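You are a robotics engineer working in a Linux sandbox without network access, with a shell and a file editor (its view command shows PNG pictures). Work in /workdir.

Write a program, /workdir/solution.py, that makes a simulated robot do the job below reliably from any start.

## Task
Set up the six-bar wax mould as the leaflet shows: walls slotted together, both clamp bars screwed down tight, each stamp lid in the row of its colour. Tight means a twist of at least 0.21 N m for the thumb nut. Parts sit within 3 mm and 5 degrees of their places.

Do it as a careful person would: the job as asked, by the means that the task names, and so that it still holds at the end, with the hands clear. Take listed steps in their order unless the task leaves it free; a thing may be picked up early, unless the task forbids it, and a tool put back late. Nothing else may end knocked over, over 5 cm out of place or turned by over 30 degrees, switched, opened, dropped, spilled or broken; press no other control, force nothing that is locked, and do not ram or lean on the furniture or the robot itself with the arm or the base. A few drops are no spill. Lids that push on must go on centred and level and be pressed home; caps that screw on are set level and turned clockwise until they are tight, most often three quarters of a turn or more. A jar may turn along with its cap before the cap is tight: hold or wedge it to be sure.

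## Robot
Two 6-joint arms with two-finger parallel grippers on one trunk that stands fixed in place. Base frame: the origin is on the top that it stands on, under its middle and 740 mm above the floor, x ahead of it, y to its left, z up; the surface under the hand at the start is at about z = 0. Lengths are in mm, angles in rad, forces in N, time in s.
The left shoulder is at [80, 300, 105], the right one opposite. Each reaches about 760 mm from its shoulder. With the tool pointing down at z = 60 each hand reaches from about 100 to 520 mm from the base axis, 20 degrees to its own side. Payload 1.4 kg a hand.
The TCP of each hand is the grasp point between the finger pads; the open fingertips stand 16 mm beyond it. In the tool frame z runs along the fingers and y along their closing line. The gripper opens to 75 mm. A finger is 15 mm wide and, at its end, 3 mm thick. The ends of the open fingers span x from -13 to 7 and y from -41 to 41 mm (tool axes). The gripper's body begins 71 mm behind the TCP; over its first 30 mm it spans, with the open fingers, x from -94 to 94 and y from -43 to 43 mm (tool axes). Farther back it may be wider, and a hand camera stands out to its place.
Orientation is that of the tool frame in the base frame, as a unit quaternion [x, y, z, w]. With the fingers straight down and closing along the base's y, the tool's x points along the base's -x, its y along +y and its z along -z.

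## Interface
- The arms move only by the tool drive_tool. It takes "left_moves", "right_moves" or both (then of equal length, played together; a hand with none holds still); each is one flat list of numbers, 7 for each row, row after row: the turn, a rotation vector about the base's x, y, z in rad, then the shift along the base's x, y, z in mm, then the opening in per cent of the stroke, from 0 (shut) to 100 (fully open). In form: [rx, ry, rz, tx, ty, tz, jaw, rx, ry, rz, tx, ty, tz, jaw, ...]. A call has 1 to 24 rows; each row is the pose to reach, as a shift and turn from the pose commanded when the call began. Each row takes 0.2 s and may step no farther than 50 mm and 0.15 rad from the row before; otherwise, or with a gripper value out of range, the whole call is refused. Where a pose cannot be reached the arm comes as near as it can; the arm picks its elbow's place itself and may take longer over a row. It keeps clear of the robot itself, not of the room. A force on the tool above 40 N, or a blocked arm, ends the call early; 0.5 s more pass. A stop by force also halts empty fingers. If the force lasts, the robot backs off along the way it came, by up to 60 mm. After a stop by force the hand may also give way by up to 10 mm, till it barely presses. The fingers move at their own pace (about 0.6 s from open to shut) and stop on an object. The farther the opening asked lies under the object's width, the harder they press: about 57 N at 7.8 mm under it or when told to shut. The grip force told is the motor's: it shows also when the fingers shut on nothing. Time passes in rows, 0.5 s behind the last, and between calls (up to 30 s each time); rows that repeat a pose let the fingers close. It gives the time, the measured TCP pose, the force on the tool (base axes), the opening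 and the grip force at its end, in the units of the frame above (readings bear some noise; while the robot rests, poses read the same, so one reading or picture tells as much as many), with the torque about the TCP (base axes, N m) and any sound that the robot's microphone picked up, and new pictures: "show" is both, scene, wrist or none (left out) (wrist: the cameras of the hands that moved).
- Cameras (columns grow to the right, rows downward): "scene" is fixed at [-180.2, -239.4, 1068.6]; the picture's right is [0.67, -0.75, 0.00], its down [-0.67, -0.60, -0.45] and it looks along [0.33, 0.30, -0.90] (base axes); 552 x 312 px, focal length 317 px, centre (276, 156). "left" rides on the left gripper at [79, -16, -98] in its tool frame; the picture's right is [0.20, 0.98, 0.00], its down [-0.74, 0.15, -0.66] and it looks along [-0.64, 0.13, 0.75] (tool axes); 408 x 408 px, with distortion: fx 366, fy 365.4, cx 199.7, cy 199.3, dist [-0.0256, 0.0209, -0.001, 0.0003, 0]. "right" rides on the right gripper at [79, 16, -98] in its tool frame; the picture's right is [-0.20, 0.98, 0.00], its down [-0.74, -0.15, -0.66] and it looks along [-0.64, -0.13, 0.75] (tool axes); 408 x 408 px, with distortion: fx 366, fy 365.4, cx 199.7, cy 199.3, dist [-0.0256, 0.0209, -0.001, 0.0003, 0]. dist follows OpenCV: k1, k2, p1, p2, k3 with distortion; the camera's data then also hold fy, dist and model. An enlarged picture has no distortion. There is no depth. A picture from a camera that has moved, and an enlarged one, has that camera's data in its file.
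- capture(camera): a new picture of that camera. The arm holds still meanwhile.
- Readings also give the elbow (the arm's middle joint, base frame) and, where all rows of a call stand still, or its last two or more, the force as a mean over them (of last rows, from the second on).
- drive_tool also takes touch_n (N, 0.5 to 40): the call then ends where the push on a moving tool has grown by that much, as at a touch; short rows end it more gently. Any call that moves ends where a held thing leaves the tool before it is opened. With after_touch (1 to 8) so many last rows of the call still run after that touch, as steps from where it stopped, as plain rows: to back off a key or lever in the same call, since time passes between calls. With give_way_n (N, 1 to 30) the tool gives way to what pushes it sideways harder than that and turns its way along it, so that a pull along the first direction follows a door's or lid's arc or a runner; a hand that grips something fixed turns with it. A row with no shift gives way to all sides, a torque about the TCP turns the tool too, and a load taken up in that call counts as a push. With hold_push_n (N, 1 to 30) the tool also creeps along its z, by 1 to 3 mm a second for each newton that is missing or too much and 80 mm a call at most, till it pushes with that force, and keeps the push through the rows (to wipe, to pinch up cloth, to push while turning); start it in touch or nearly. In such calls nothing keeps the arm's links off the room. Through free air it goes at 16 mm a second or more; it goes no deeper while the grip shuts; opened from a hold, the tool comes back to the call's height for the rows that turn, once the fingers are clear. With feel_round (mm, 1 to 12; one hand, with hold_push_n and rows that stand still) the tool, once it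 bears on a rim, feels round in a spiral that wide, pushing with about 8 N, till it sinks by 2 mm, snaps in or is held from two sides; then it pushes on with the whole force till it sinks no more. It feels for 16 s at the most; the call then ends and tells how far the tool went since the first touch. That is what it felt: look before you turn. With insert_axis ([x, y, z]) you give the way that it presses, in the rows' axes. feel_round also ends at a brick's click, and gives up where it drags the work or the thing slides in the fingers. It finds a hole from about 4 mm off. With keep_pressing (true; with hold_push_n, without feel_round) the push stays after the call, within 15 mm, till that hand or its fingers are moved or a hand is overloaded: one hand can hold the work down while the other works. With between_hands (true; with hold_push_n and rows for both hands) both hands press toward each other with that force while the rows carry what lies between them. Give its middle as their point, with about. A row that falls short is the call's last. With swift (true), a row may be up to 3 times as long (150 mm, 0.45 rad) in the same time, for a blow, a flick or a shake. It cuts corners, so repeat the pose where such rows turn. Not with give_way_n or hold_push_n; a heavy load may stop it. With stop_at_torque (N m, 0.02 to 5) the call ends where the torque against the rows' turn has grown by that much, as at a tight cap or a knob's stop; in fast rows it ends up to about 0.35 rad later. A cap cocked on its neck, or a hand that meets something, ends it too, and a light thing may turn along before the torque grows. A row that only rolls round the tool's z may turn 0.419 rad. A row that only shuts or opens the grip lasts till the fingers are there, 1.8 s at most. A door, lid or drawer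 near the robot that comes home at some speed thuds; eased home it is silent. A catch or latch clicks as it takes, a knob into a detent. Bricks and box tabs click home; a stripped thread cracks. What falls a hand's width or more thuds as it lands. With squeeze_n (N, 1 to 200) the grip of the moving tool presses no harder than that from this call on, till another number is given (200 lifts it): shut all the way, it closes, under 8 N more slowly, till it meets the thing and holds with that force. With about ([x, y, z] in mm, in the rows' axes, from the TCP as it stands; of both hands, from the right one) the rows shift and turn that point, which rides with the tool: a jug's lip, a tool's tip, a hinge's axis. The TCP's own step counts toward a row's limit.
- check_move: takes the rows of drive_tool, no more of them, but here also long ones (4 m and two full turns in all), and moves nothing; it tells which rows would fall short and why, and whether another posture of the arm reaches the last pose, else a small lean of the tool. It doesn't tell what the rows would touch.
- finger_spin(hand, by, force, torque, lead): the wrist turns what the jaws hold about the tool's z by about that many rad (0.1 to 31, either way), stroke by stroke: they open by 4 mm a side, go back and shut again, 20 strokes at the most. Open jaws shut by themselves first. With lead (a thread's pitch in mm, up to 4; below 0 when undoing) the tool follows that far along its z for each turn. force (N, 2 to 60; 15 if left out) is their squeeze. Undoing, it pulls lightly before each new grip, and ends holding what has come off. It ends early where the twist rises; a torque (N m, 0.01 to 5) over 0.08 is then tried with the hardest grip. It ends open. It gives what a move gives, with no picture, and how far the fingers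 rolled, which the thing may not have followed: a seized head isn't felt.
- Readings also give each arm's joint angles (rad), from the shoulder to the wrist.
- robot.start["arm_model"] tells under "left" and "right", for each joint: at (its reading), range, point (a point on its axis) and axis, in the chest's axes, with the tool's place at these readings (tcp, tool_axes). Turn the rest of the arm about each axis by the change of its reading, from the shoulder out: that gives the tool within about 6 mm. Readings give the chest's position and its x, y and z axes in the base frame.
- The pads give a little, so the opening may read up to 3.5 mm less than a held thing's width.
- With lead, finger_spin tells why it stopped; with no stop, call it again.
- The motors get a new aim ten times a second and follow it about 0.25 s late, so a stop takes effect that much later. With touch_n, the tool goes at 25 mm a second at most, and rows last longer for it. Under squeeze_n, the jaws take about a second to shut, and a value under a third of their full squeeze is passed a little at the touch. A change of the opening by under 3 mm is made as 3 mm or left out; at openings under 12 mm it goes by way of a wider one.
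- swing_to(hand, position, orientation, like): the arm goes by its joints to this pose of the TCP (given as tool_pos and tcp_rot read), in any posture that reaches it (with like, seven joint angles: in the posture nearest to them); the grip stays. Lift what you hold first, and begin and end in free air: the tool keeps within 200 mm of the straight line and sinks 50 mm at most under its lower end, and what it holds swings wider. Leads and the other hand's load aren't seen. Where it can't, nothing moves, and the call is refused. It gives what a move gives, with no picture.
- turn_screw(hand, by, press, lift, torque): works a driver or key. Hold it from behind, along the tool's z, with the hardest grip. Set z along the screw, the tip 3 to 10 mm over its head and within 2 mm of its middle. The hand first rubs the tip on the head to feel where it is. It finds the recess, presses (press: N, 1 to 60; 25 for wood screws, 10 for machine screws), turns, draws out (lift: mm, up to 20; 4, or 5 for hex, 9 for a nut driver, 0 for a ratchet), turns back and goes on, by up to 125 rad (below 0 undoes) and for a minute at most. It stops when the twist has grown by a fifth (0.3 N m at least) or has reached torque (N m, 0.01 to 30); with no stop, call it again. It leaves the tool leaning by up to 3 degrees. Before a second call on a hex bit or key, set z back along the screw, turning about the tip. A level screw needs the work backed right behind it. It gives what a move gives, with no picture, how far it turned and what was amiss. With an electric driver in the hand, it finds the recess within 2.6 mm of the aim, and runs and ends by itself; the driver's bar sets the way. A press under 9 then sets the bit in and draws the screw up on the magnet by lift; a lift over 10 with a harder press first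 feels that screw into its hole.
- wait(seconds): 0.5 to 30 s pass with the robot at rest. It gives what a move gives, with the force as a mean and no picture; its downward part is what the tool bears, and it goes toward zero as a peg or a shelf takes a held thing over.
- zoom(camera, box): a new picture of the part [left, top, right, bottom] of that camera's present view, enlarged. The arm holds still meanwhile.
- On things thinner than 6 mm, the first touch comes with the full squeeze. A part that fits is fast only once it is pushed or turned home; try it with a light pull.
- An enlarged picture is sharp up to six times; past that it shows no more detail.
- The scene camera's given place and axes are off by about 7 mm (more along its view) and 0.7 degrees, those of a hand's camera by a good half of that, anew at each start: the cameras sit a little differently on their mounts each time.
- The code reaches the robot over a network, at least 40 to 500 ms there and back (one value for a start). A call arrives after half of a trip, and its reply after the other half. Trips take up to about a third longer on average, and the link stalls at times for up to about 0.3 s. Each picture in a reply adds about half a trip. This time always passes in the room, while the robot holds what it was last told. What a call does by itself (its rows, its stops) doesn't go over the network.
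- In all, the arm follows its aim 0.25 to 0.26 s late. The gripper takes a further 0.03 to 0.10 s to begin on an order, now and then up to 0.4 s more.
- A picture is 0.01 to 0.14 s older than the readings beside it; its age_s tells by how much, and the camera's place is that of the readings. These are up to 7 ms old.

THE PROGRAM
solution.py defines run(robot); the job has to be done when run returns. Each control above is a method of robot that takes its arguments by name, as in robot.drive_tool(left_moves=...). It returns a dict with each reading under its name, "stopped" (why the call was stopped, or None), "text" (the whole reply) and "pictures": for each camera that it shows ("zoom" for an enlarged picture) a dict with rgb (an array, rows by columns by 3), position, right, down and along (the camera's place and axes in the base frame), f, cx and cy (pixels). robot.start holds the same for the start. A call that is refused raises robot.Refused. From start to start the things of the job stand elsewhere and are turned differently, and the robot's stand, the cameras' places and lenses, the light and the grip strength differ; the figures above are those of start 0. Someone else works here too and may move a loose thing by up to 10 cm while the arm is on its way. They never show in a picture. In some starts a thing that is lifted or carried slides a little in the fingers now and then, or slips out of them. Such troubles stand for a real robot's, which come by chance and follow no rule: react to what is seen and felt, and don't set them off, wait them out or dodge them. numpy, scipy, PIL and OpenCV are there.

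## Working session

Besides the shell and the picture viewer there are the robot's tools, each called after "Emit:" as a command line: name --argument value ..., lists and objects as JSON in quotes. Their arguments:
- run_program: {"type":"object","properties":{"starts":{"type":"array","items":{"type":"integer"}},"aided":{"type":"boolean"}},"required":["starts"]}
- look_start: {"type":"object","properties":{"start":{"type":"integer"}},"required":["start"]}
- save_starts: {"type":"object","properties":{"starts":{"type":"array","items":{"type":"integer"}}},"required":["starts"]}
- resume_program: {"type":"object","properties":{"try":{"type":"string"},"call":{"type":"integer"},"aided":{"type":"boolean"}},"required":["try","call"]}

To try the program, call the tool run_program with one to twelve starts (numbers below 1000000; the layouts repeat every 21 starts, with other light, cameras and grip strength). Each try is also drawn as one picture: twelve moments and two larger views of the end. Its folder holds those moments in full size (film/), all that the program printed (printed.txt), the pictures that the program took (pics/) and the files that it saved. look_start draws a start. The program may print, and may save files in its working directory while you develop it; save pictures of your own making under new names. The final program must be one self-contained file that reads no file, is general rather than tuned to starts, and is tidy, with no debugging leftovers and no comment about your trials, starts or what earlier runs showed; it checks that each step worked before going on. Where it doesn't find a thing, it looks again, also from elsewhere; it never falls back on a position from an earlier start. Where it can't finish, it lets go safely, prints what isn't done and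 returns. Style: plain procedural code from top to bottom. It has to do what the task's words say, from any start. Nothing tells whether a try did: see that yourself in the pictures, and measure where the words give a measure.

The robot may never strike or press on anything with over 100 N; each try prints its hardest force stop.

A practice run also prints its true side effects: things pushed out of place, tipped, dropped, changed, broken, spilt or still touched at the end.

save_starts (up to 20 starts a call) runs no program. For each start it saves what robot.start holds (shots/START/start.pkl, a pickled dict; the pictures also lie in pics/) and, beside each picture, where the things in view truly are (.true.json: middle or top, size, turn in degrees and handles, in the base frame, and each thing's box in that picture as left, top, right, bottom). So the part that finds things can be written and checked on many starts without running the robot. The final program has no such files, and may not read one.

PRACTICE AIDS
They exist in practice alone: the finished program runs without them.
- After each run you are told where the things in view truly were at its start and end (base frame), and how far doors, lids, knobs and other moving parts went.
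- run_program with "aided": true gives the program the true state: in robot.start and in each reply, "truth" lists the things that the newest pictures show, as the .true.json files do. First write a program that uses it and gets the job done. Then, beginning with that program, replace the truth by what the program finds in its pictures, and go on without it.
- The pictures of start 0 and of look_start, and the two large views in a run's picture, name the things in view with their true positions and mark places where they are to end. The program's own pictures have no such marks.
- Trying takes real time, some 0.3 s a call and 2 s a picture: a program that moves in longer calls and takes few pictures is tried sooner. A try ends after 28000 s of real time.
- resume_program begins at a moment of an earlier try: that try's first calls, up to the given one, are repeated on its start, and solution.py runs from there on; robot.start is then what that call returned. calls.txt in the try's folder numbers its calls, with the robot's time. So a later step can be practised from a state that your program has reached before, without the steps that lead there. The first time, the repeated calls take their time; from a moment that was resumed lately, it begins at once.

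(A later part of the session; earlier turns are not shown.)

```bash
cd /workdir; cat src/b_fit.py src/c_models.py
```

```text
# ---------------------------------------------------------------- fitting a model to pictures

def make_view(picture, camera):
    """A picture without distortion, with the pose of its camera."""
    rgb = np.ascontiguousarray(picture["rgb"], dtype=np.uint8)
    f, centre = picture["f"], np.array([picture["cx"], picture["cy"]]) - 0.5
    if picture.get("dist") is not None:
        lens = np.array([[f, 0, centre[0]], [0, picture.get("fy", f), centre[1]], [0, 0, 1]])
        ideal = np.array([[f, 0, centre[0]], [0, f, centre[1]], [0, 0, 1]])
        maps = cv2.initUndistortRectifyMap(lens, np.asarray(picture["dist"], float), None, ideal,
                                           rgb.shape[1::-1], cv2.CV_32FC1)
        rgb = cv2.remap(rgb, *maps, cv2.INTER_CUBIC, borderMode=cv2.BORDER_REPLICATE)
    tone = cv2.GaussianBlur(rgb.astype(np.float32), (0, 0), 0.6)
    return {"rgb": rgb, "tone": tone, "f": f, "centre": centre, "T": camera,
            "size": np.array(rgb.shape[1::-1]), "blind": []}


def given_pose(picture):
    T = np.eye(4)
    axes = np.column_stack([picture["right"], picture["down"], picture["along"]])
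    T[:3, :3] = Rotation.from_matrix(axes).as_matrix()
    T[:3, 3] = picture["position"]
    return T


def project(view, points):
    local = carry(inverse(view["T"]), points)
    return local[..., :2] / np.maximum(local[..., 2:], 1e-3) * view["f"] + view["centre"]


def on_level(view, pixels, z):
    """Where the rays through these pixels meet the level z."""
    plane = (np.asarray(pixels, float) - view["centre"]) / view["f"]
    rays = np.concatenate([plane, np.ones_like(plane[..., :1])], -1) @ view["T"][:3, :3].T
    eye = view["T"][:3, 3]
    return eye + rays * (z - eye[2]) / np.minimum(rays[..., 2:], -1e-3)


def hidden(eye, points, bodies):
    """Which points lie behind one of the bodies, each a (model, pose)."""
    behind = np.zeros(len(points), bool)
    for model, T in bodies:
        back = inverse(T)
        start = carry(back, eye)
        rays = carry(back, points) - start
        for planes in model["solids"]:
            depth = -(planes[:, :3] @ start + planes[:, 3])
            rate = rays @ planes[:, :3].T
            cut = depth / np.where(np.abs(rate) < 1e-9, 1e-9, rate)
            enters = np.where(rate < -1e-9, cut, 0).max(1, initial=0)
            leaves = np.where(rate > -1e-9, cut, 1).min(1, initial=1)
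            behind |= enters < leaves
    return behind


def in_sight(view, points, bodies, border=3):
    pixels = project(view, points)
    seen = ((pixels > border) & (pixels < view["size"] - 1 - border)).all(1)
    seen &= carry(inverse(view["T"]), points)[:, 2] > 20
    seen[seen] = ~hidden(view["T"][:3, 3], points[seen], bodies + view["blind"])
    return seen


def edge_points(view, model, T, others, spacing):
    """Points on the edges that the view shows, about `spacing` pixels apart."""
    points, along = carry(T, model["points"]), model["along"] @ T[:3, :3].T
    sight = carry(inverse(T), view["T"][:3, 3]) - model["points"]
    facing = np.einsum("nij,nj->ni", model["faces"], sight) > 0
    shown = np.where(model["round"], facing[:, 0] != facing[:, 1], facing.any(1))
    stride = project(view, points + along) - project(view, points)
    length = np.linalg.norm(stride, axis=1) + 1e-9
    count = np.floor(np.cumsum(np.minimum(length / spacing, 1) * shown) + 1e-6)
    index = np.flatnonzero(np.diff(count, prepend=0) > 0)
    index = index[in_sight(view, points[index], [(model, T)] + others)]
    return index, points[index], stride[index] / length[index, None]


def edge_search(view, model, T, others, reach, spacing):
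    """For each edge point: the picture's edges across it, and how a twist of T moves it."""
    index, points, along = edge_points(view, model, T, others, spacing)
    steps = np.arange(-reach - 2, reach + 3, dtype=float)
    if not len(index):
        return np.zeros((0, 6)), np.zeros((0, len(steps) - 4)), np.zeros((0, len(steps) - 4)), index
    across = np.column_stack([-along[:, 1], along[:, 0]])
    lines = project(view, points)[:, None] + across[:, None] * steps[:, None]
    tone = 0
    for side in (-2, -1, 0, 1, 2):
        grid = (lines + side * along[:, None]).astype(np.float32)
        tone = tone + cv2.remap(view["tone"], grid, None, cv2.INTER_LINEAR, borderMode=cv2.BORDER_REPLICATE) / 5
    rise = (tone[:, 2:] - tone[:, :-2]) / 2
    slope, contrast = np.linalg.norm(rise, axis=2), np.linalg.norm(40 * rise / (tone[:, 1:-1] + 25), axis=2)
    before, here, after = slope[:, :-2], slope[:, 1:-1], slope[:, 2:]
    floor = 2 * np.quantile(contrast, 0.3) + 0.15
    strength = np.maximum(contrast[:, 1:-1] - floor, 0) * ((here >= before) & (here > after))
    strength = strength / (strength + floor + 0.8)
    place = steps[2:-2] + np.clip(0.5 * (after - before) / np.maximum(2 * here - before - after, 1e-6), -0.5, 0.5)
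    local = carry(inverse(view["T"]), points)
    lean = -(across * local[:, :2]).sum(1) / local[:, 2]
    pull = np.column_stack([across, lean]) * view["f"] / local[:, 2:] @ view["T"][:3, :3].T
    return np.hstack([pull, np.cross(points - T[:3, 3], pull)]), place, strength, index


def say_of(moves):
    """Weights that give the few edges across a long part a say beside the many along it."""
    leverage = np.einsum("ni,ni->n", moves @ np.linalg.inv(moves.T @ moves + 30 * np.eye(6)), moves) ** 0.6
    return leverage / leverage.sum()


def agreement(moves, strength, steps, blur):
    """For each of the steps, how well the moved edges meet the picture's."""
    reach = strength.shape[1] // 2
    field = np.pad(np.minimum(gaussian_filter1d(strength, blur, axis=1) * blur * 2.5, 0.8), ((0, 0), (1, 1)))
    at = np.clip(np.rint(steps @ moves.T) + reach + 1, 0, 2 * reach + 2).astype(int)
    return field[np.arange(len(moves)), at] @ say_of(moves)


def best_guess(moves, strength, start):
    """Searches all that the doubt allows for the pose whose edges meet most of the picture's."""
    random = np.random.default_rng(0)
    pool = np.vstack([start, 1.3 * random.standard_normal((1500, 6))])
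    scatter = np.sqrt((moves ** 2).sum(1).mean())
    stiffness, ways = np.linalg.eigh(moves.T @ moves / len(moves))
    for blur in np.geomspace(max(scatter / 3, 1.5), 1.0, 6):
        score = agreement(moves, strength, pool - start, blur) - 0.004 * (pool ** 2).sum(1)
        best = pool[np.argsort(-score)[:30]]
        stride = np.minimum(0.6 * blur / np.sqrt(np.maximum(stiffness, 1e-9)), 0.5)
        jumps = (random.standard_normal((600, 6)) * random.uniform(0.2, 1, (600, 1)) * stride) @ ways.T
        pool = np.vstack([best, np.repeat(best, 20, axis=0) + jumps])
    return best[0]


def best_slide(moves, strength, start, ways):
    """Searches along each of the ways, in which a long part slides without its long edges moving."""
    steps = np.vstack([np.outer(np.linspace(-5, 5, 301), way / np.linalg.norm(way)) for way in ways.T])
    score = agreement(moves, strength, steps, 1.0) - 0.002 * ((start + steps) ** 2).sum(1)
    return start + steps[np.argmax(score)]


def polish(moves, place, strength, start, widths):
    """Least squares on the nearest edges. Returns the result, its information and each point's weight."""
    z = start
    for width in np.repeat(widths, 3):
        miss = place - (moves @ (z - start))[:, None]
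        share = strength * np.exp(-0.5 * (miss / width) ** 2)
        share /= share.sum(1, keepdims=True) + 0.08
        weight = share.sum(1)
        sure = np.eye(6) + 0.7 * (moves.T * weight) @ moves
        z = z + np.linalg.solve(sure, 0.7 * moves.T @ (share * miss).sum(1) - z)
    return z, sure, weight


def fit(views, model, guess, doubts, others=()):
    """The model's pose in views of one camera. Returns it, with the share of edges met and its scatter."""
    spread, ways = np.linalg.eigh(doubts @ doubts.T + 1e-12 * np.eye(6))
    basis, z = ways * np.sqrt(np.abs(spread)), np.zeros(6)
    moves = edge_search(views[0], model, guess, list(others), 1, 10)[0] @ basis
    wide = int(np.clip(3 * np.quantile(np.linalg.norm(moves, axis=1), 0.8), 6, 70)) if len(moves) else 6
    stages = (("search", wide), ("search", max(wide // 3, 6)), ("rough", 6), ("slide", wide), ("rough", 6),
              ("near", 6), ("fine", 6))
    for stage, reach in stages:
        T = nudge(guess, basis @ z)
        used = views if stage in ("near", "fine") else views[:1]
        found = [edge_search(view, model, T, list(others), reach, 7 if stage == "search" else 5) for view in used]
        moves, place, strength = (np.vstack([part[k] for part in found]) for k in range(3))
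        moves = moves @ basis
        if len(moves) < 8:
            return {"T": guess, "met": 0.0, "count": 0, "cov": basis @ basis.T, "off": 0.0}
        if stage == "search":
            z = best_guess(moves, strength, z)
        elif stage == "slide":
            z = best_slide(moves, strength, z, np.linalg.solve(basis, np.vstack([T[:3, :2], np.zeros((3, 2))])))
        else:
            widths = {"rough": (2, 1.5, 1.2), "near": (2.5, 1.8, 1.3, 1), "fine": (1, 0.8, 0.8)}[stage]
            z, sure, weight = polish(moves, place, strength, z, widths)
    return {"T": nudge(guess, basis @ z), "met": float((weight > 0.5) @ say_of(moves)), "count": len(moves),
            "cov": basis @ np.linalg.inv(sure) @ basis.T, "off": float(np.linalg.norm(z))}


# ---------------------------------------------------------------- models of the parts

def edge(start, end, face_a=UP, face_b=UP, rounded=False):
    """Sample points of one edge, with the normals of the two faces that meet there."""
    start, end = np.array(start, float), np.array(end, float)
    length = np.linalg.norm(end - start)
    margin = 0.7 if length > 4 else 0.0
    count = max(int(length / 0.7), 1)
    step = (end - start) * (1 - 2 * margin / length) / count
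    points = start + (end - start) * margin / length + step * (np.arange(count)[:, None] + 0.5)
    return {"points": points, "along": np.tile(step, (count, 1)), "round": np.full(count, rounded),
            "faces": np.tile(np.array([face_a, face_b], float), (count, 1, 1)), "solids": []}


def solid(corners, shrink=0.25):
    """A convex piece that hides what lies behind it."""
    planes = np.unique(ConvexHull(corners).equations.round(5), axis=0) + [0, 0, 0, shrink]
    return {"points": np.zeros((0, 3)), "along": np.zeros((0, 3)), "round": np.zeros(0, bool),
            "faces": np.zeros((0, 2, 3)), "solids": [planes]}


def corners_of(xs, ys, zs):
    return np.array([(x, y, z) for x in xs for y in ys for z in zs], float)


def block(xs, ys, zs):
    return solid(corners_of(xs, ys, zs))


def join(pieces):
    model = {key: np.concatenate([piece[key] for piece in pieces]) for key in ("points", "along", "round", "faces")}
    model["solids"] = [planes for piece in pieces for planes in piece["solids"]]
    return model


def placed(model, T):
    turn = T[:3, :3].T
    solids = [np.column_stack([p[:, :3] @ turn, p[:, 3] - p[:, :3] @ turn @ T[:3, 3]]) for p in model["solids"]]
    return {"points": carry(T, model["points"]), "along": model["along"] @ turn, "round": model["round"],
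            "faces": model["faces"] @ turn, "solids": solids}


def prism(outline, low, high, rounded=False, rims=(True, True), sides=True):
    """The edges of an upright prism on an anticlockwise outline; a clockwise one makes a hole."""
    outline = np.array(outline, float)
    ahead = np.roll(outline, -1, axis=0)
    normals = np.cross(np.pad(ahead - outline, ((0, 0), (0, 1))), UP)
    pieces = []
    for z, cap, wanted in zip((low, high), (-UP, UP), rims):
        if wanted:
            pieces += [edge([*a, z], [*b, z], normal, cap) for a, b, normal in zip(outline, ahead, normals)]
    if sides:
        pieces += [edge([*a, low], [*a, high], normals[k - 1], normals[k], rounded) for k, a in enumerate(outline)]
    return join(pieces)


def oblong(half_x, half_y, x=0.0, y=0.0):
    return np.array([(-1, -1), (1, -1), (1, 1), (-1, 1)]) * [half_x, half_y] + [x, y]


def circle(radius, x=0.0, y=0.0, count=40):
    angles = np.arange(count) * 2 * np.pi / count
    return np.column_stack([x + radius * np.cos(angles), y + radius * np.sin(angles)])


def drawn(outline, z):
    """An outline on a level face."""
    return join([edge([*a, z], [*b, z]) for a, b in zip(outline, np.roll(outline, -1, axis=0))])


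def peg(radius, low, high, x=0.0, y=0.0, rims=(True, True)):
    body = [(*point, z) for point in circle(radius, x, y, 10) for z in (low, high)]
    return join([prism(circle(radius, x, y), low, high, True, rims), solid(body)])


PLATE_TOP, GROOVE_FLOOR, WALL_TOP, BAR_SEAT, NUT_SEAT, STUD_TOP = 16.0, 10.0, 44.0, 38.0, 50.0, 64.0
GROOVES, NOTCHES, STUDS = (-63.0, 0.0, 63.0), (-135.0, -45.0, 45.0, 135.0), (-78.0, 78.0)
ROWS, LABEL_X = (-90.0, 0.0, 90.0), -100.3


def plate_model():
    half_x, half_y, slot_x, slot_y = 109.5, 164.7, 4.4, 151.4
    pieces = [prism(oblong(half_x, half_y), 0, PLATE_TOP)]
    for x in GROOVES:
        slot = oblong(slot_x, slot_y, x)
        pieces += [prism(slot[::-1], GROOVE_FLOOR, PLATE_TOP, rims=(False, True), sides=False), drawn(slot, GROOVE_FLOOR)]
    banks = [-half_x] + [x + side for x in GROOVES for side in (-slot_x, slot_x)] + [half_x]
    pieces += [block(banks[k:k + 2], (-half_y, half_y), (0, PLATE_TOP)) for k in (0, 2, 4, 6)]
    pieces += [block((-half_x, half_x), (s * slot_y, s * half_y), (0, PLATE_TOP)) for s in (-1, 1)]
    pieces += [drawn(oblong(7.6, 34.9, LABEL_X, y), PLATE_TOP) for y in ROWS]
    pieces += [peg(3.8, PLATE_TOP, STUD_TOP - 0.5, x, 0, (False, True)) for x in STUDS]
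    pieces += [peg(4.8, PLATE_TOP, PLATE_TOP + 1.5, x, y, (False, True)) for x, y in oblong(99, 155)]
    return join(pieces)


def notched(notches):
    """Corners of a wall's notches as (place along the wall, depth)."""
    return [(x + side, depth) for x in notches
            for side, depth in ((-6.4, 0), (-4.4, 2.5), (-4.4, 14.5), (4.4, 14.5), (4.4, 2.5), (6.4, 0))]


def wall_model(outline, blocks):
    edges = placed(prism(outline, -4, 4), pose(turn=(np.pi / 2, 0, 0)))
    return join([edges] + [block(xs, (-4, 4), zs) for xs, zs in blocks])


def long_wall_model():
    outline = [(-151, 0), (151, 0), (151, 34)] + [(x, 34 - d) for x, d in notched(NOTCHES)[::-1]] + [(-151, 34)]
    teeth = [-151] + [x + side for x in NOTCHES for side in (-4.4, 4.4)] + [151]
    model = wall_model(outline, [((-151, 151), (0, 19.5))])
    tops = [np.vstack([corners_of((a, b), (-4, 4), (19, 31.5)), corners_of((a + 2, b - 2), (-4, 4), (34,))])
            for a, b in zip(teeth[::2], teeth[1::2])]
    return join([model] + [solid(top) for top in tops])


def short_wall_model():
    outline = [(-89, 0)] + notched(GROOVES) + [(89, 0), (89, 22), (67.4, 22), (67.4, 28), (-67.4, 28), (-67.4, 22), (-89, 22)]
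    teeth = [-89] + [x + side for x in GROOVES for side in (-4.4, 4.4)] + [89]
    model = wall_model(outline, [((-89, 89), (14.5, 22)), ((-67.4, 67.4), (21, 28))])
    feet = [np.vstack([corners_of((a, b), (-4, 4), (2.5, 15)), corners_of((a + 2, b - 2), (-4, 4), (0,))])
            for a, b in zip(teeth[::2], teeth[1::2])]
    return join([model] + [solid(foot) for foot in feet])


def bar_model():
    edges = prism(oblong(147, 10), 0, 12)
    edges["round"][:] = True
    return join([edges, drawn(circle(5.0), 12), block((-147, 147), (-10, 10), (0, 12))])


def nut_model():
    return join([peg(13.7, 0, 16.5), drawn(circle(4.8), 17)])


def lid_model():
    return join([prism(oblong(43.5, 30), 5, 10), block((-43.5, 43.5), (-30, 30), (5, 10)), peg(9, 10, 31.5)])


MODELS = {"plate": plate_model(), "long wall": long_wall_model(), "short wall": short_wall_model(),
          "bar": bar_model(), "nut": nut_model(), "lid": lid_model()}
```

```bash
cd /workdir; cat src/j_plan.py src/k_pick.py src/l_place.py; cat dev/lib.py dev/rec.py; cat solution.py
```

```text
# ---------------------------------------------------------------- choosing how to take a part

WIDTHS = {"long wall": 8.0, "short wall": 8.0, "bar": 20.0, "nut": 27.5, "lid": 17.5}
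TIP_HEIGHTS = {"long wall": 12.0, "short wall": 12.0, "bar": 4.5, "nut": 4.0, "lid": 13.5}
GRIP_SPOTS = {"long wall": (0, 12, 25, 65, 80, 100), "short wall": (0, 22, 31.5, 40, 76), "bar": (0, 7, 14, 45, 80)}
PAD = np.array([-1.5, 0.0, 9.0])


@cache
def grasps(kind):
    """Poses of the tool in the part's frame, each with a cost for leaning and for lying off the middle."""
    spots = sorted({sign * spot for spot in GRIP_SPOTS.get(kind, (0,)) for sign in (1, -1)})
    options = []
    for spot, heading, tilt in product(spots, range(0, 360, 180 if kind in GRIP_SPOTS else 15), range(-30, 46, 5)):
        tool = attitude(heading * DEG, tilt * DEG) @ pose(-PAD)
        lowest = carry(tool, finger_points(0, FINGER_Z) * [1, 0, 1])[:, 2].min()
        options.append((pose((spot, 0, TIP_HEIGHTS[kind] - lowest)) @ tool, (tilt / 25) ** 2 + (spot / 50) ** 2))
    return options


def effort(arm, tool, boxes, opening, least):
    """A cost for working with the tool at this pose; infinite where it can't be done."""
    q, spare = solve(arm, tool)
    spare = min(spare - least, solve(arm, raised(tool, 32))[1]) if spare > least else 0
    room = room_at(arm, q, boxes, opening) if spare > 0 else 0
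    return 20 / (spare + 10) + 6 / (min(room, 6) + 1) - 6 / 7 if room > 1.5 else np.inf


def efforts(job, thing, T, gape, least, wanted=None):
    """The effort of each grasp of the thing at T, for each arm."""
    table = np.full((len(HANDS), len(grasps(thing["kind"]))), np.inf)
    for arm, row, asked in zip(job["arms"], table, np.ones_like(table) if wanted is None else wanted):
        boxes = obstacles(job, arm, thing)
        for index in np.flatnonzero(asked):
            row[index] = effort(arm, T @ grasps(thing["kind"])[index][0], boxes, WIDTHS[thing["kind"]] + gape, least)
    return table


def taking(job, thing, T):
    return efforts(job, thing, T, 10, 3) + [cost for _, cost in grasps(thing["kind"])]


def best_move(job, thing, takes, goals, least):
    """The cheapest arm, grasp and goal, given the efforts of taking the thing."""
    totals = np.array([takes + efforts(job, thing, goal, 4, least, np.isfinite(takes)) for goal in goals])
    goal, arm, grasp = np.unravel_index(np.argmin(totals), totals.shape)
    return {"cost": totals.min(), "arm": job["arms"][arm], "grasp": grasps(thing["kind"])[grasp][0], "goal": goals[goal]}


def twins(kind, T):
    """The poses that look the same as T."""
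    return [T @ flat(0, 0, 0, turn) for turn in np.arange(0, 360, 45 if kind == "nut" else 180) * DEG]


# ---------------------------------------------------------------- taking and letting go

def neighbours(job, thing, T):
    """The models of what may hide a part of this thing at T."""
    loose = [other for other in job["things"] if other is not thing and not other["set"]]
    near = [(MODELS[other["kind"]], other["T"]) for other in loose if np.linalg.norm(other["T"][:3, 3] - T[:3, 3]) < 300]
    return near + [(job["mould"], job["plate"])]


def sight_thing(job, view, thing, shift, turn):
    """Fits a thing near its known place. False if it isn't there."""
    guess = levelled(thing["T"], thing["level"])
    found = fit_part([view], thing["kind"], guess, shift, turn * (thing["kind"] != "nut"), neighbours(job, thing, guess))
    if found["met"] < 0.7 or found["count"] < 25:
        return False
    thing["T"] = found["T"]
    return True


def sight_held(job, view):
    """Fits the held part between the pads. False if it isn't seen there."""
    arm = view["arm"]
    kind = arm["held"]["kind"]
    guess = view["tool"] @ centred(arm["grip"], kind)
    for slip in (1, 4):
        doubts = doubt(guess, view["tool"] @ pose(PAD), [slip, 0.4, slip], [0.3, 0.7 * slip, 0.3])
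        doubts = np.hstack([doubts, doubt(guess, guess, [0] * 3, [0, 0, 1.5 * slip * (kind == "lid")])])
        found = fit([view], MODELS[kind], guess, doubts, [(job["mould"], job["plate"])])
        if found["met"] > 0.8:
            arm["grip"] = inverse(view["tool"]) @ found["T"]
            return True
    return False


def held_at(arm):
    return tool_of(arm) @ arm["grip"]


def above(arm, tool, most):
    """The highest pose over this one that the arm reaches, up to `most`."""
    heights = [height for height in np.arange(most, 30, -10) if solve(arm, raised(tool, height))[1] > 3]
    return raised(tool, max(heights, default=30))


def holds(arm, kind):
    return abs(arm["opening"] - WIDTHS[kind] + 0.5) < 2.5


def centred(grip, kind):
    """The pose of a part in the tool's frame once the pads have closed on it."""
    if kind in GRIP_SPOTS:
        normal = grip[:3, 1] * np.sign(grip[1, 1])
        turn = np.cross(normal, (0, 1, 0))
        grip = pose(PAD, turn) @ pose(-PAD) @ grip
    else:
        grip = pose(PAD, (np.arcsin(grip[1, 2]) * np.sign(grip[2, 2]), 0, 0)) @ pose(-PAD) @ grip
    return pose((0, -grip[1, 3], 0)) @ grip


def pick(job, arm, thing, grasp):
    """Closes in on the thing by sight, grips it and lifts it. False if it wasn't there or isn't held."""
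    kind = thing["kind"]
    if not travel(job, arm, solve(arm, above(arm, thing["T"] @ grasp, 90))[0]):
        return False
    if not sight_thing(job, look(job, arm), thing, 5, 3):
        return False
    arm["jaw"] = WIDTHS[kind] + 13
    glide(job, arm, raised(thing["T"] @ grasp, 28))
    there = sight_thing(job, look(job, arm), thing, 1.5, 0.8)
    if there:
        settle(job, arm, raised(thing["T"] @ grasp, 26), within(1.5, 3, 1, 1.5))
        glide(job, arm, thing["T"] @ grasp, 8)
        there = sight_thing(job, look(job, arm), thing, 1.2, 0.6)
    if there:
        settle(job, arm, thing["T"] @ grasp, within(1.2, 1.2, 0.8, 1))
        set_jaw(job, arm, 0)
        if holds(arm, kind):
            print("opening", arm["opening"], gap(thing["T"] @ grasp, tool_of(arm))[:3])
            arm["held"], arm["grip"] = thing, centred(inverse(tool_of(arm)) @ thing["T"], kind)
            glide(job, arm, above(arm, tool_of(arm), 90))
            return holds(arm, kind)
    back_off(job, arm, WIDTHS[kind] + 13)
    return False


def back_off(job, arm, opening):
    """Opens the fingers a little, rises clear and opens them fully."""
    if arm["held"] is not None and holds(arm, arm["held"]["kind"]):
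        arm["held"]["T"] = held_at(arm)
    arm["held"], arm["aim"] = None, arm["q"]
    set_jaw(job, arm, opening)
    glide(job, arm, above(arm, tool_of(arm), 70), 12)
    set_jaw(job, arm, 75)


# ---------------------------------------------------------------- putting parts into the mould

def line_up(job, arm, T, allowed):
    """Brings the held part to the pose T of the mould's frame, by sight. Returns the mould's pose, or None."""
    for _ in range(4):
        view = look(job, arm)
        if not holds(arm, arm["held"]["kind"]):
            return None
        sight_held(job, view)
        mould = sight_mould(job, view, [(MODELS[arm["held"]["kind"]], view["tool"] @ arm["grip"])])
        mould = job["plate"] if mould is None else mould
        target = mould @ T @ inverse(arm["grip"])
        if np.linalg.norm(gap(tool_of(arm), target)[:3]) < 9:
            settle(job, arm, target, allowed)
            return mould
        glide(job, arm, raised(target, 3), 12)
    return None


def between(steps, counts):
    """Even rows from one (pose, force) step to the next."""
    return [(nudge(A, gap(A, B) * share), np.add(f, np.subtract(g, f) * share))
            for (A, f), (B, g), count in zip(steps, steps[1:], counts) for share in np.arange(1, count + 1) / count]


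def shaken(T, force, shift, turn, count):
    """Steps that circle about T and rock about its upright."""
    return [(nudge(T, np.array([shift * np.cos(angle), shift * np.sin(angle), 0, 0, 0, turn * DEG * np.sin(1.5 * angle)])), force)
            for angle in np.arange(count) * np.pi / 3] + [(T, force)] * 2


def sunk(arm, goal):
    """How far the highest corner of the held part is over its place in the goal."""
    corners = part_points(arm["held"]["kind"])
    return (carry(held_at(arm), corners) - carry(goal, corners))[:, 2].max()


def put_long_wall(job, arm, goal):
    """Dips one corner into the groove, pushes it to the groove's side and end, and lays the wall down."""
    end = 1 if inverse(arm["grip"])[0, 3] >= 0 else -1
    side = 1 if (job["plate"] @ goal)[:3, 1] @ ((job["plate"] @ goal)[:3, 3] - foot(arm["hand"])) < 0 else -1
    corner = np.array([151 * end, 4 * side, 0])

    def dipped(short, across, height, roll, pitch):
        turn = pose(turn=(0, end * pitch * DEG, 0)) @ pose(turn=(-side * roll * DEG, 0, 0))
        return goal @ pose(corner + [-end * short, side * across, height]) @ turn @ pose(-corner)

    mould = line_up(job, arm, dipped(9, -4, 10, 7, 3), within(1, 2, 0.6, 0.5))
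    if mould is None:
        return False
    along, across = ((mould @ goal)[:3, :2] * [end, side]).T
    steps = [(held_at(arm), 0 * UP), (mould @ dipped(9, -4, 5, 7, 3), -0.6 * UP),
             (mould @ dipped(9, 2, 4, 7, 3), 0.8 * across - 0.8 * UP), (mould @ dipped(9, 1, 0, 3, 3), 0.3 * across - 0.8 * UP)]
    bear(job, arm, between(steps, (4, 8, 6)), corner)
    print("corner", carry(inverse(mould @ goal) @ held_at(arm), corner) - corner)
    steps = [steps[-1], (mould @ dipped(5, 0, 0, 0, 3), -0.6 * UP), (mould @ dipped(-2, 0, 0, 0, 3), 2 * along - 0.6 * UP),
             (mould @ dipped(-1, 0, 0, 0, -0.3), 2 * along - 0.6 * UP)]
    bear(job, arm, between(steps, (3, 7, 12)), corner)
    print("laid", gap(mould @ goal, held_at(arm))[:3], sunk(arm, mould @ goal))
    bear(job, arm, shaken(mould @ goal, -6 * UP, 1.5, 0.4, 12))
    relax(job, arm)
    print("pressed", gap(mould @ goal, held_at(arm))[:3], sunk(arm, mould @ goal))
    return sunk(arm, mould @ goal) < 3


def put_short_wall(job, arm, goal):
    mould = line_up(job, arm, raised(goal, 33), within(0.8, 2, 0.6, 0.5))
    if mould is None:
        return False
    seat = mould @ goal
    steps = [(held_at(arm), 0 * UP), (raised(seat, 17), 0 * UP), (raised(seat, 8), -2 * UP), (seat, -5 * UP)]
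    bear(job, arm, between(steps, (6, 5, 4)))
    print("down", gap(seat, held_at(arm))[:3], sunk(arm, seat))
    bear(job, arm, shaken(seat, -6 * UP, 1.5, 0.6, 12))
    relax(job, arm)
    print("pressed", gap(seat, held_at(arm))[:3], sunk(arm, seat))
    return sunk(arm, seat) < 3


def over_stud(job, arm, goal, depth):
    """Dabs the held part on the stud, each time at the likeliest spot left, till its hole takes the stud.

    Returns the pose of the part's seat, or None.
    """
    on_top = STUD_TOP - goal[2, 3]
    mould = line_up(job, arm, raised(goal, on_top + 3), within(0.6, 1.5, 0.6, 0.4))
    if mould is None:
        return None
    top = raised(mould @ goal, on_top)
    spots = corners_of(np.arange(-4, 4.1, 0.4), np.arange(-4, 4.1, 0.4), (0,))
    close = np.linalg.norm(spots[:, None] - spots, axis=2) < 1
    chance, bias = np.exp(-0.5 * (spots ** 2).sum(1) / 1.3 ** 2), np.zeros(3)
    for _ in range(30):
        wanted = spots[np.argmax(close @ chance)]
        bear(job, arm, [(pose(wanted - bias + height * UP) @ top, 0 * UP) for height in (2, 3, 3, 2, 1, 0, -2, -4, -7, -7)])
        landed = gap(top, held_at(arm))[:3]
        print("dab", wanted[:2], landed)
        if not holds(arm, arm["held"]["kind"]):
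            return None
        if landed[2] < -depth:
            return pose(landed * [0.5, 0.5, 0]) @ mould @ goal
        chance = chance * (1 - 0.85 * np.exp(-0.5 * ((spots - landed)[:, :2] ** 2).sum(1) / 0.8 ** 2))
        bias += 0.6 * (landed - wanted) * [1, 1, 0]
    return None


def put_bar(job, arm, goal):
    seat = over_stud(job, arm, goal, 3.5)
    if seat is None:
        return False
    outward = job["plate"][:3, 0] * np.sign(goal[0, 3])
    bear(job, arm, between([(held_at(arm), 0 * UP), (raised(seat, 9), 1.0 * outward), (raised(seat, 2), 1.0 * outward - UP)], (6, 6)))
    print("low", gap(seat, held_at(arm))[:3], gap(seat, held_at(arm))[3:] / DEG, sunk(arm, seat))
    for turn in (0.8, 1.5, 2.5):
        if sunk(arm, seat) > 4:
            bear(job, arm, shaken(raised(seat, 2), 1.0 * outward - 1.5 * UP, 0.5, turn, 16))
            print("rocked", gap(seat, held_at(arm))[:3], gap(seat, held_at(arm))[3:] / DEG, sunk(arm, seat))
    relax(job, arm)
    return sunk(arm, seat) < 4.5


def add_to_mould(job, thing, goal):
    thing["T"], thing["set"] = job["plate"] @ goal, True
    job["mould"] = join([job["mould"], placed(MODELS[thing["kind"]], goal)])
import sys,glob,pickle
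for _f in sorted(glob.glob('/workdir/src/*.py')): exec(compile(open(_f).read(),_f,'exec'))
np.set_printoptions(precision=2,suppress=True,linewidth=170)
def draw(view,bodies,scale=2,spacing=5,cols=((0,255,255),(255,0,255),(255,255,0),(0,255,0))):
    im=cv2.resize(view['rgb'][:,:,::-1],None,fx=scale,fy=scale,interpolation=cv2.INTER_CUBIC)
    for k,(m,T) in enumerate(bodies):
        idx,P,al=edge_points(view,m,T,[b for j,b in enumerate(bodies) if j!=k],spacing)
        for u in (project(view,P)+.5)*scale-.5:
            cv2.circle(im,(int(round(u[0]*16)),int(round(u[1]*16))),12,cols[k%len(cols)],-1,cv2.LINE_AA,4)
    return im
def sheet(ims,cols,out='/workdir/tmp/a.png',scale=1):
    if scale!=1: ims=[cv2.resize(i,None,fx=scale,fy=scale,interpolation=cv2.INTER_AREA) for i in ims]
    h=max(i.shape[0] for i in ims); w=max(i.shape[1] for i in ims); rows=(len(ims)+cols-1)//cols
    M=np.zeros((rows*h,cols*w,3),np.uint8)
    for k,i in enumerate(ims): M[k//cols*h:k//cols*h+i.shape[0],k%cols*w:k%cols*w+i.shape[1]]=i
    cv2.imwrite(out,M)
def label(im,t):
    cv2.putText(im,t,(4,16),0,0.55,(0,0,0),3); cv2.putText(im,t,(4,16),0,0.55,(255,255,255),1); return im
def shots(run):
    log=pickle.load(open(f'/workdir/runs/{run}/log.pkl','rb')); last={}; out=[]
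    for i,(n,k,o) in enumerate(log):
        last={**last,**{a:b for a,b in o.items() if a!='pictures' and b is not None}}
        for c,p in (o.get('pictures') or {}).items():
            out.append(dict(i=i,cam=k.get('camera',c),zoom=c=='zoom',pic=p,last=last))
    return out
def toolT(last,h):
    T=np.eye(4);T[:3,:3]=Rotation.from_quat(last[h+'_tcp_rot']).as_matrix();T[:3,3]=last[h+'_tool_pos'];return T
def rough_fingers(op,m=2):
    pcs=[]
    for s in (1,-1):
        h=op/2
        def ring(z,x0,x1,t): return [(x,s*y,z) for x in (x0-m,x1+m) for y in (h-m,h+t+m)]
        pcs+=[solid(ring(16+m,-5,5,3)+ring(-8,-14,7,7)),solid(ring(-8,-14,7,7)+ring(-55,-70,10,28))]
    pcs.append(block((-94,14),(-48,48),(-110,-58)))
    return join(pcs)
def measure(items,build,P0,free,names,iters=4,others=lambda i:[],fixed_sigma=(3,1),damp=1e-2,pose_prior=1e-3):
    """items: list of [view, T]; refine geometry params jointly (Schur complement)."""
    P=np.array(P0,float)
    for it in range(iters):
        M=build(P); dM=[]
        for k in free:
            Q=P.copy(); Q[k]+=1e-4; N=build(Q)
            if len(N['points'])!=len(M['points']): Q[k]-=2e-4; N=build(Q); dM.append((M['points']-N['points'])/1e-4)
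            else: dM.append((N['points']-M['points'])/1e-4)
        dM=np.stack(dM,-1); H=np.eye(len(free))*damp; g=np.zeros(len(free)); mets=[]
        for i,item in enumerate(items):
            vs,T=item
            r=fit(vs,M,T,doubt(T,T,[fixed_sigma[0]/3]*3,[fixed_sigma[1]/3]*3),others(i)); item[1]=T=r['T']; mets.append(r['met'])
            A=[];b=[];w=[]
            for v in vs:
                mv,pl,st,idx=edge_search(v,M,T,others(i),6,4)
                sh=st*np.exp(-.5*(pl/(2.5 if it<iters-2 else 1.2))**2); sh/=sh.sum(1,keepdims=True)+.08
                A.append(np.hstack([mv,np.einsum('ni,nik->nk',mv[:,:3]@T[:3,:3],dM[idx])])); b.append((sh*pl).sum(1)); w.append(sh.sum(1))
            A=np.vstack(A);b=np.concatenate(b);w=np.concatenate(w)
            h=(A.T*w)@A; q=A.T@b; S=np.linalg.solve(h[:6,:6]+np.eye(6)*pose_prior,h[:6,6:])
            H+=h[6:,6:]-h[6:,:6]@S; g+=q[6:]-S.T@q[:6]
        P[free]+=np.linalg.solve(H,g)
        print('%.3f'%np.mean(mets),' '.join('%s=%.2f'%(names[k],P[k]) for k in free))
    return P
def survey_views(s,run='013'):
    out=pickle.load(open(f'/workdir/runs/{run}_start{s}/views.pkl','rb')); V=[]
    for o in out:
        rgb=o['rgb']; tone=cv2.GaussianBlur(rgb.astype(np.float32),(0,0),0.6)
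        V.append(dict(o,tone=tone,size=np.array([408,408]),blind=[(hand_screen(75),o['tool'])]))
    return V
KIND={'long mould wall':'long wall','short mould wall':'short wall','clamp bar':'bar','thumb nut':'nut','stamp lid':'lid'}
def true_things(V):
    T={}
    for v in V:
        for t in v['truth']: T[(t['name'],tuple(t['centre']))]=t
    S=V[0]['plate']@inverse(flat(*V[0]['true_plate']))
    return [dict(kind=KIND[t['name']],T=S@flat(*t['centre'][:2],t['foot_top_z'][0],t['yaw']*DEG)) for t in T.values()]
def new_job(robot):
    job={'robot':robot,'arms':[new_arm(robot,h) for h in HANDS],'mould':MODELS['plate'],'things':[]}
    suppose(job,flat(300,0)); return job
def save(job,name=None):
    j={k:v for k,v in job.items() if k!='robot'}
    j['views']=[{k:x for k,x in v.items() if k not in('tone',)} for v in job.get('views',[])]
    pickle.dump(j,open(name or 'ck_%d.pkl'%job['robot'].n,'wb'))
def load(path,robot):
    job=pickle.load(open(path,'rb')); job['robot']=robot
    for t in job['things']: t.setdefault('level',4.*('wall' in t['kind'] and in_rack(job,t['T'])))
    return job
def truth_report(job,truth):
    out=[]
    for t in truth:
        k=KIND.get(t['name'])
        if not k: continue
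        c=[np.linalg.norm(x['T'][:2,3]-t['centre'][:2]) for x in job['things'] if x['kind']==k]
        out.append(min(c) if c else 999)
    return np.round(out)
def retone(v):
    v['tone']=cv2.GaussianBlur(v['rgb'].astype(np.float32),(0,0),0.6); return v
def lastck(run):
    import re
    return max(glob.glob(f'/workdir/runs/{run}/ck_*.pkl'),key=lambda f:int(re.findall(r'ck_(\d+)',f)[0]))
import os
_fit=fit; DEV={'robot':None,'k':0,'on':False}
def fit(views,model,guess,doubts,others=()):
    r=_fit(views,model,guess,doubts,others)
    if DEV['on']:
        os.makedirs('fits',exist_ok=True); DEV['k']+=1
        name=next((k for k,m in MODELS.items() if m is model),'mould'); g=gap(guess,r['T'])
        im=draw(views[0],[(model,r['T'])]+[(dict(m,points=m['points'][:0],along=m['along'][:0],round=m['round'][:0],faces=m['faces'][:0]),T) for m,T in others],scale=1.5,spacing=7)
        t='%d %s met %.2f n %d off %.1f'%(DEV['robot'].n,name,r['met'],r['count'],r['off'])
        cv2.imwrite('fits/%04d_%03d_%s.jpg'%(DEV['robot'].n,DEV['k'],name.replace(' ','')),label(im,t))
        open('fits.txt','a').write('%s %s %s\n'%(t,g[:3],g[3:]/DEG))
        pickle.dump(dict(view={k:v for k,v in views[0].items() if k not in ('tone','arm','colours','open')},model=name if name!='mould' else model,guess=guess,doubts=doubts,others=others,r=r),open('fits/%04d_%03d.pkl'%(DEV['robot'].n,DEV['k']),'wb')) if DEV.get('pk') else 0
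    return r
def watch(robot,pk=False): DEV.update(robot=robot,on=True,pk=pk)
def move_in(job,kind,goal,put,up=0):
    loose=[t for t in job['things'] if t['kind']==kind and not t['set']]
    plans=[dict(best_move(job,t,taking(job,t,t['T']),[job['plate']@raised(g,up) for g in twins(kind,goal)],12),thing=t) for t in loose]
    p=min(plans,key=lambda p:p['cost']); arm=p['arm']; t=p['thing']
    print(kind,goal[:2,3],'cost %.1f'%p['cost'],arm['hand'],'spot %.0f tilt %.0f'%(p['grasp'][0,3],np.arccos(-p['grasp'][2,2])/DEG),'call',job['robot'].n)
    if not np.isfinite(p['cost']): return False
    if not pick(job,arm,t,p['grasp']): print('PICK FAILED',arm['opening']); return False
    g=raised(inverse(job['plate'])@p['goal'],-up)
    travel(job,arm,solve(arm,above(arm,p['goal']@inverse(arm['grip']),70))[0])
    ok=put(job,arm,g); back_off(job,arm,WIDTHS[kind]+8); add_to_mould(job,t,g)
    print(' ->',ok,[(x['centre'],x['yaw'],x['tilt']) for x in job['robot'].seen if KIND[x['name']]==kind and np.linalg.norm(np.array(x['centre'][:2])-p['goal'][:2,3])<30])
    save(job); return ok
def peek(job,arm,target,dist=260,slope=45,boxes=((0,0,408,408),(140,110,270,240)),name='peek',bearing=None,extra=()):
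    """debug: look at target with this arm without parking the other"""
    o=other_arm(job,arm); bends,tool=body_of(o,o['q'])
    B=robot_boxes(job)+boxes_of(job['things']+job['fixtures'])+[rod(a,b,45) for a,b in zip(bends,bends[1:])]+[box(tool,(-94,112),(-85,85),(-170,16))]
    best=None
    for d,sl,be,ro in product((dist,dist+60,dist+120),(slope,slope+10,slope+25),range(0,360,15),range(-120,121,30)):
        cam=pose(target)@attitude(be*DEG,(90-sl)*DEG)@pose(turn=(0,0,(90+ro)*DEG))@pose((0,0,-d),(-0.15,0,0))
        q,sp=solve(arm,cam@inverse(arm['mount']))
        c=(d-dist)/60+(sl-slope)/10+(0 if bearing is None else abs(wrap((be-bearing)*DEG))*3)+abs(ro)/200
        if sp>0 and (best is None or c<best[0]) and room_at(arm,q,B)>25: best=c,q
    swing(job,arm,best[1]); v=look(job,arm); u=project(v,np.array([target]))[0]
    ims=[v['rgb'][:,:,::-1]]
    for half in extra or (110,45):
        b=[int(x) for x in np.r_[np.clip(u-half,0,408-2*half),np.clip(u-half,0,408-2*half)+2*half]]
        ims.append(job['robot'].zoom(camera=arm['hand'],box=b)['pictures']['zoom']['rgb'][:,:,::-1])
    sheet([cv2.resize(np.ascontiguousarray(i),(540,540)) for i in ims],3,out=name+'.png'); return v
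def resync(job,start):
    note(job,start)
    for a in job['arms']: a['aim']=a['q']
"""Development wrapper: records every call."""
import pickle
class Rec:
    def __init__(s,robot): s.r=robot; s.start=robot.start; s.Refused=robot.Refused; s.n=0; s.truth={}; s.note(robot.start); s.last=robot.start
    def note(s,o):
        s.seen=o.get('truth') or []
        if isinstance(s.seen,dict): s.seen=s.seen.get('things',s.seen)
    def __getattr__(s,name):
        f=getattr(s.r,name)
        def g(**k):
            s.n+=1; o=f(**k); s.last=o
            if o.get('truth') is not None: s.note(o)
            if o.get('stopped'): print(s.n,'STOPPED',name,o['stopped'])
            return o
        return g
import sys; sys.path.insert(0,'/workdir/dev')
from lib import *
from rec import Rec
import time
def run(robot):
    robot=Rec(robot); robot.n=463; job=load('/workdir/runs/019_start11/ck_469.pkl',robot); resync(job,robot.start); watch(robot)
    job['mould']=load('/workdir/runs/017_start11/ck_376.pkl',robot)['mould']
    L,R=job['arms']; d=pickle.load(open('/workdir/runs/019_start11/fits/0459_013.pkl','rb'))
    R['grip']=inverse(d['view']['tool'])@d['r']['T']; R['held']={'kind':'bar'}; R['jaw']=0
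    v=peek(job,L,carry(job['plate'],(-72,90,46)),200,55,name='p2',bearing=-100)
    seat=job['plate']@flat(-78,0,BAR_SEAT,np.pi/2)
    if held_at(R)[:3,0]@seat[:3,0]<0: seat=seat@flat(0,0,0,np.pi)
    def rep(n):
        v=look(job,L); H=held_at(R); bl=[(hand_screen(20),tool_of(R))]
        m=fit([v],job['mould'],job['plate'],doubt(job['plate'],v['T'],[2]*3,[.4]*3),[(MODELS['bar'],H)]+bl)['T']
        G=m@inverse(job['plate'])@H
        b=fit([v],MODELS['bar'],G,doubt(G,G,[1.5]*3,[.7]*3),bl)
        g=gap(m@inverse(job['plate'])@seat,b['T']); h=gap(seat,H)
        print(n,'seen',g[:3],g[3:]/DEG,'read',h[:3],h[3:]/DEG,[x['centre'] for x in robot.seen if 'bar' in x['name']][:1])
    rep('start'); H=raised(held_at(R),2)
    for f in ((3,0,0),(-3,0,0),(0,3,0),(0,-3,0)):
        bear(job,R,[(H,np.array(f)*1.)]*4); rep(f)
    bear(job,R,[(raised(seat,9),0*UP)]*4); rep('up')
    for f in (1,2,4):
        bear(job,R,[(raised(seat,9-f*2),-f*UP)]*4); rep(('down',f))
```

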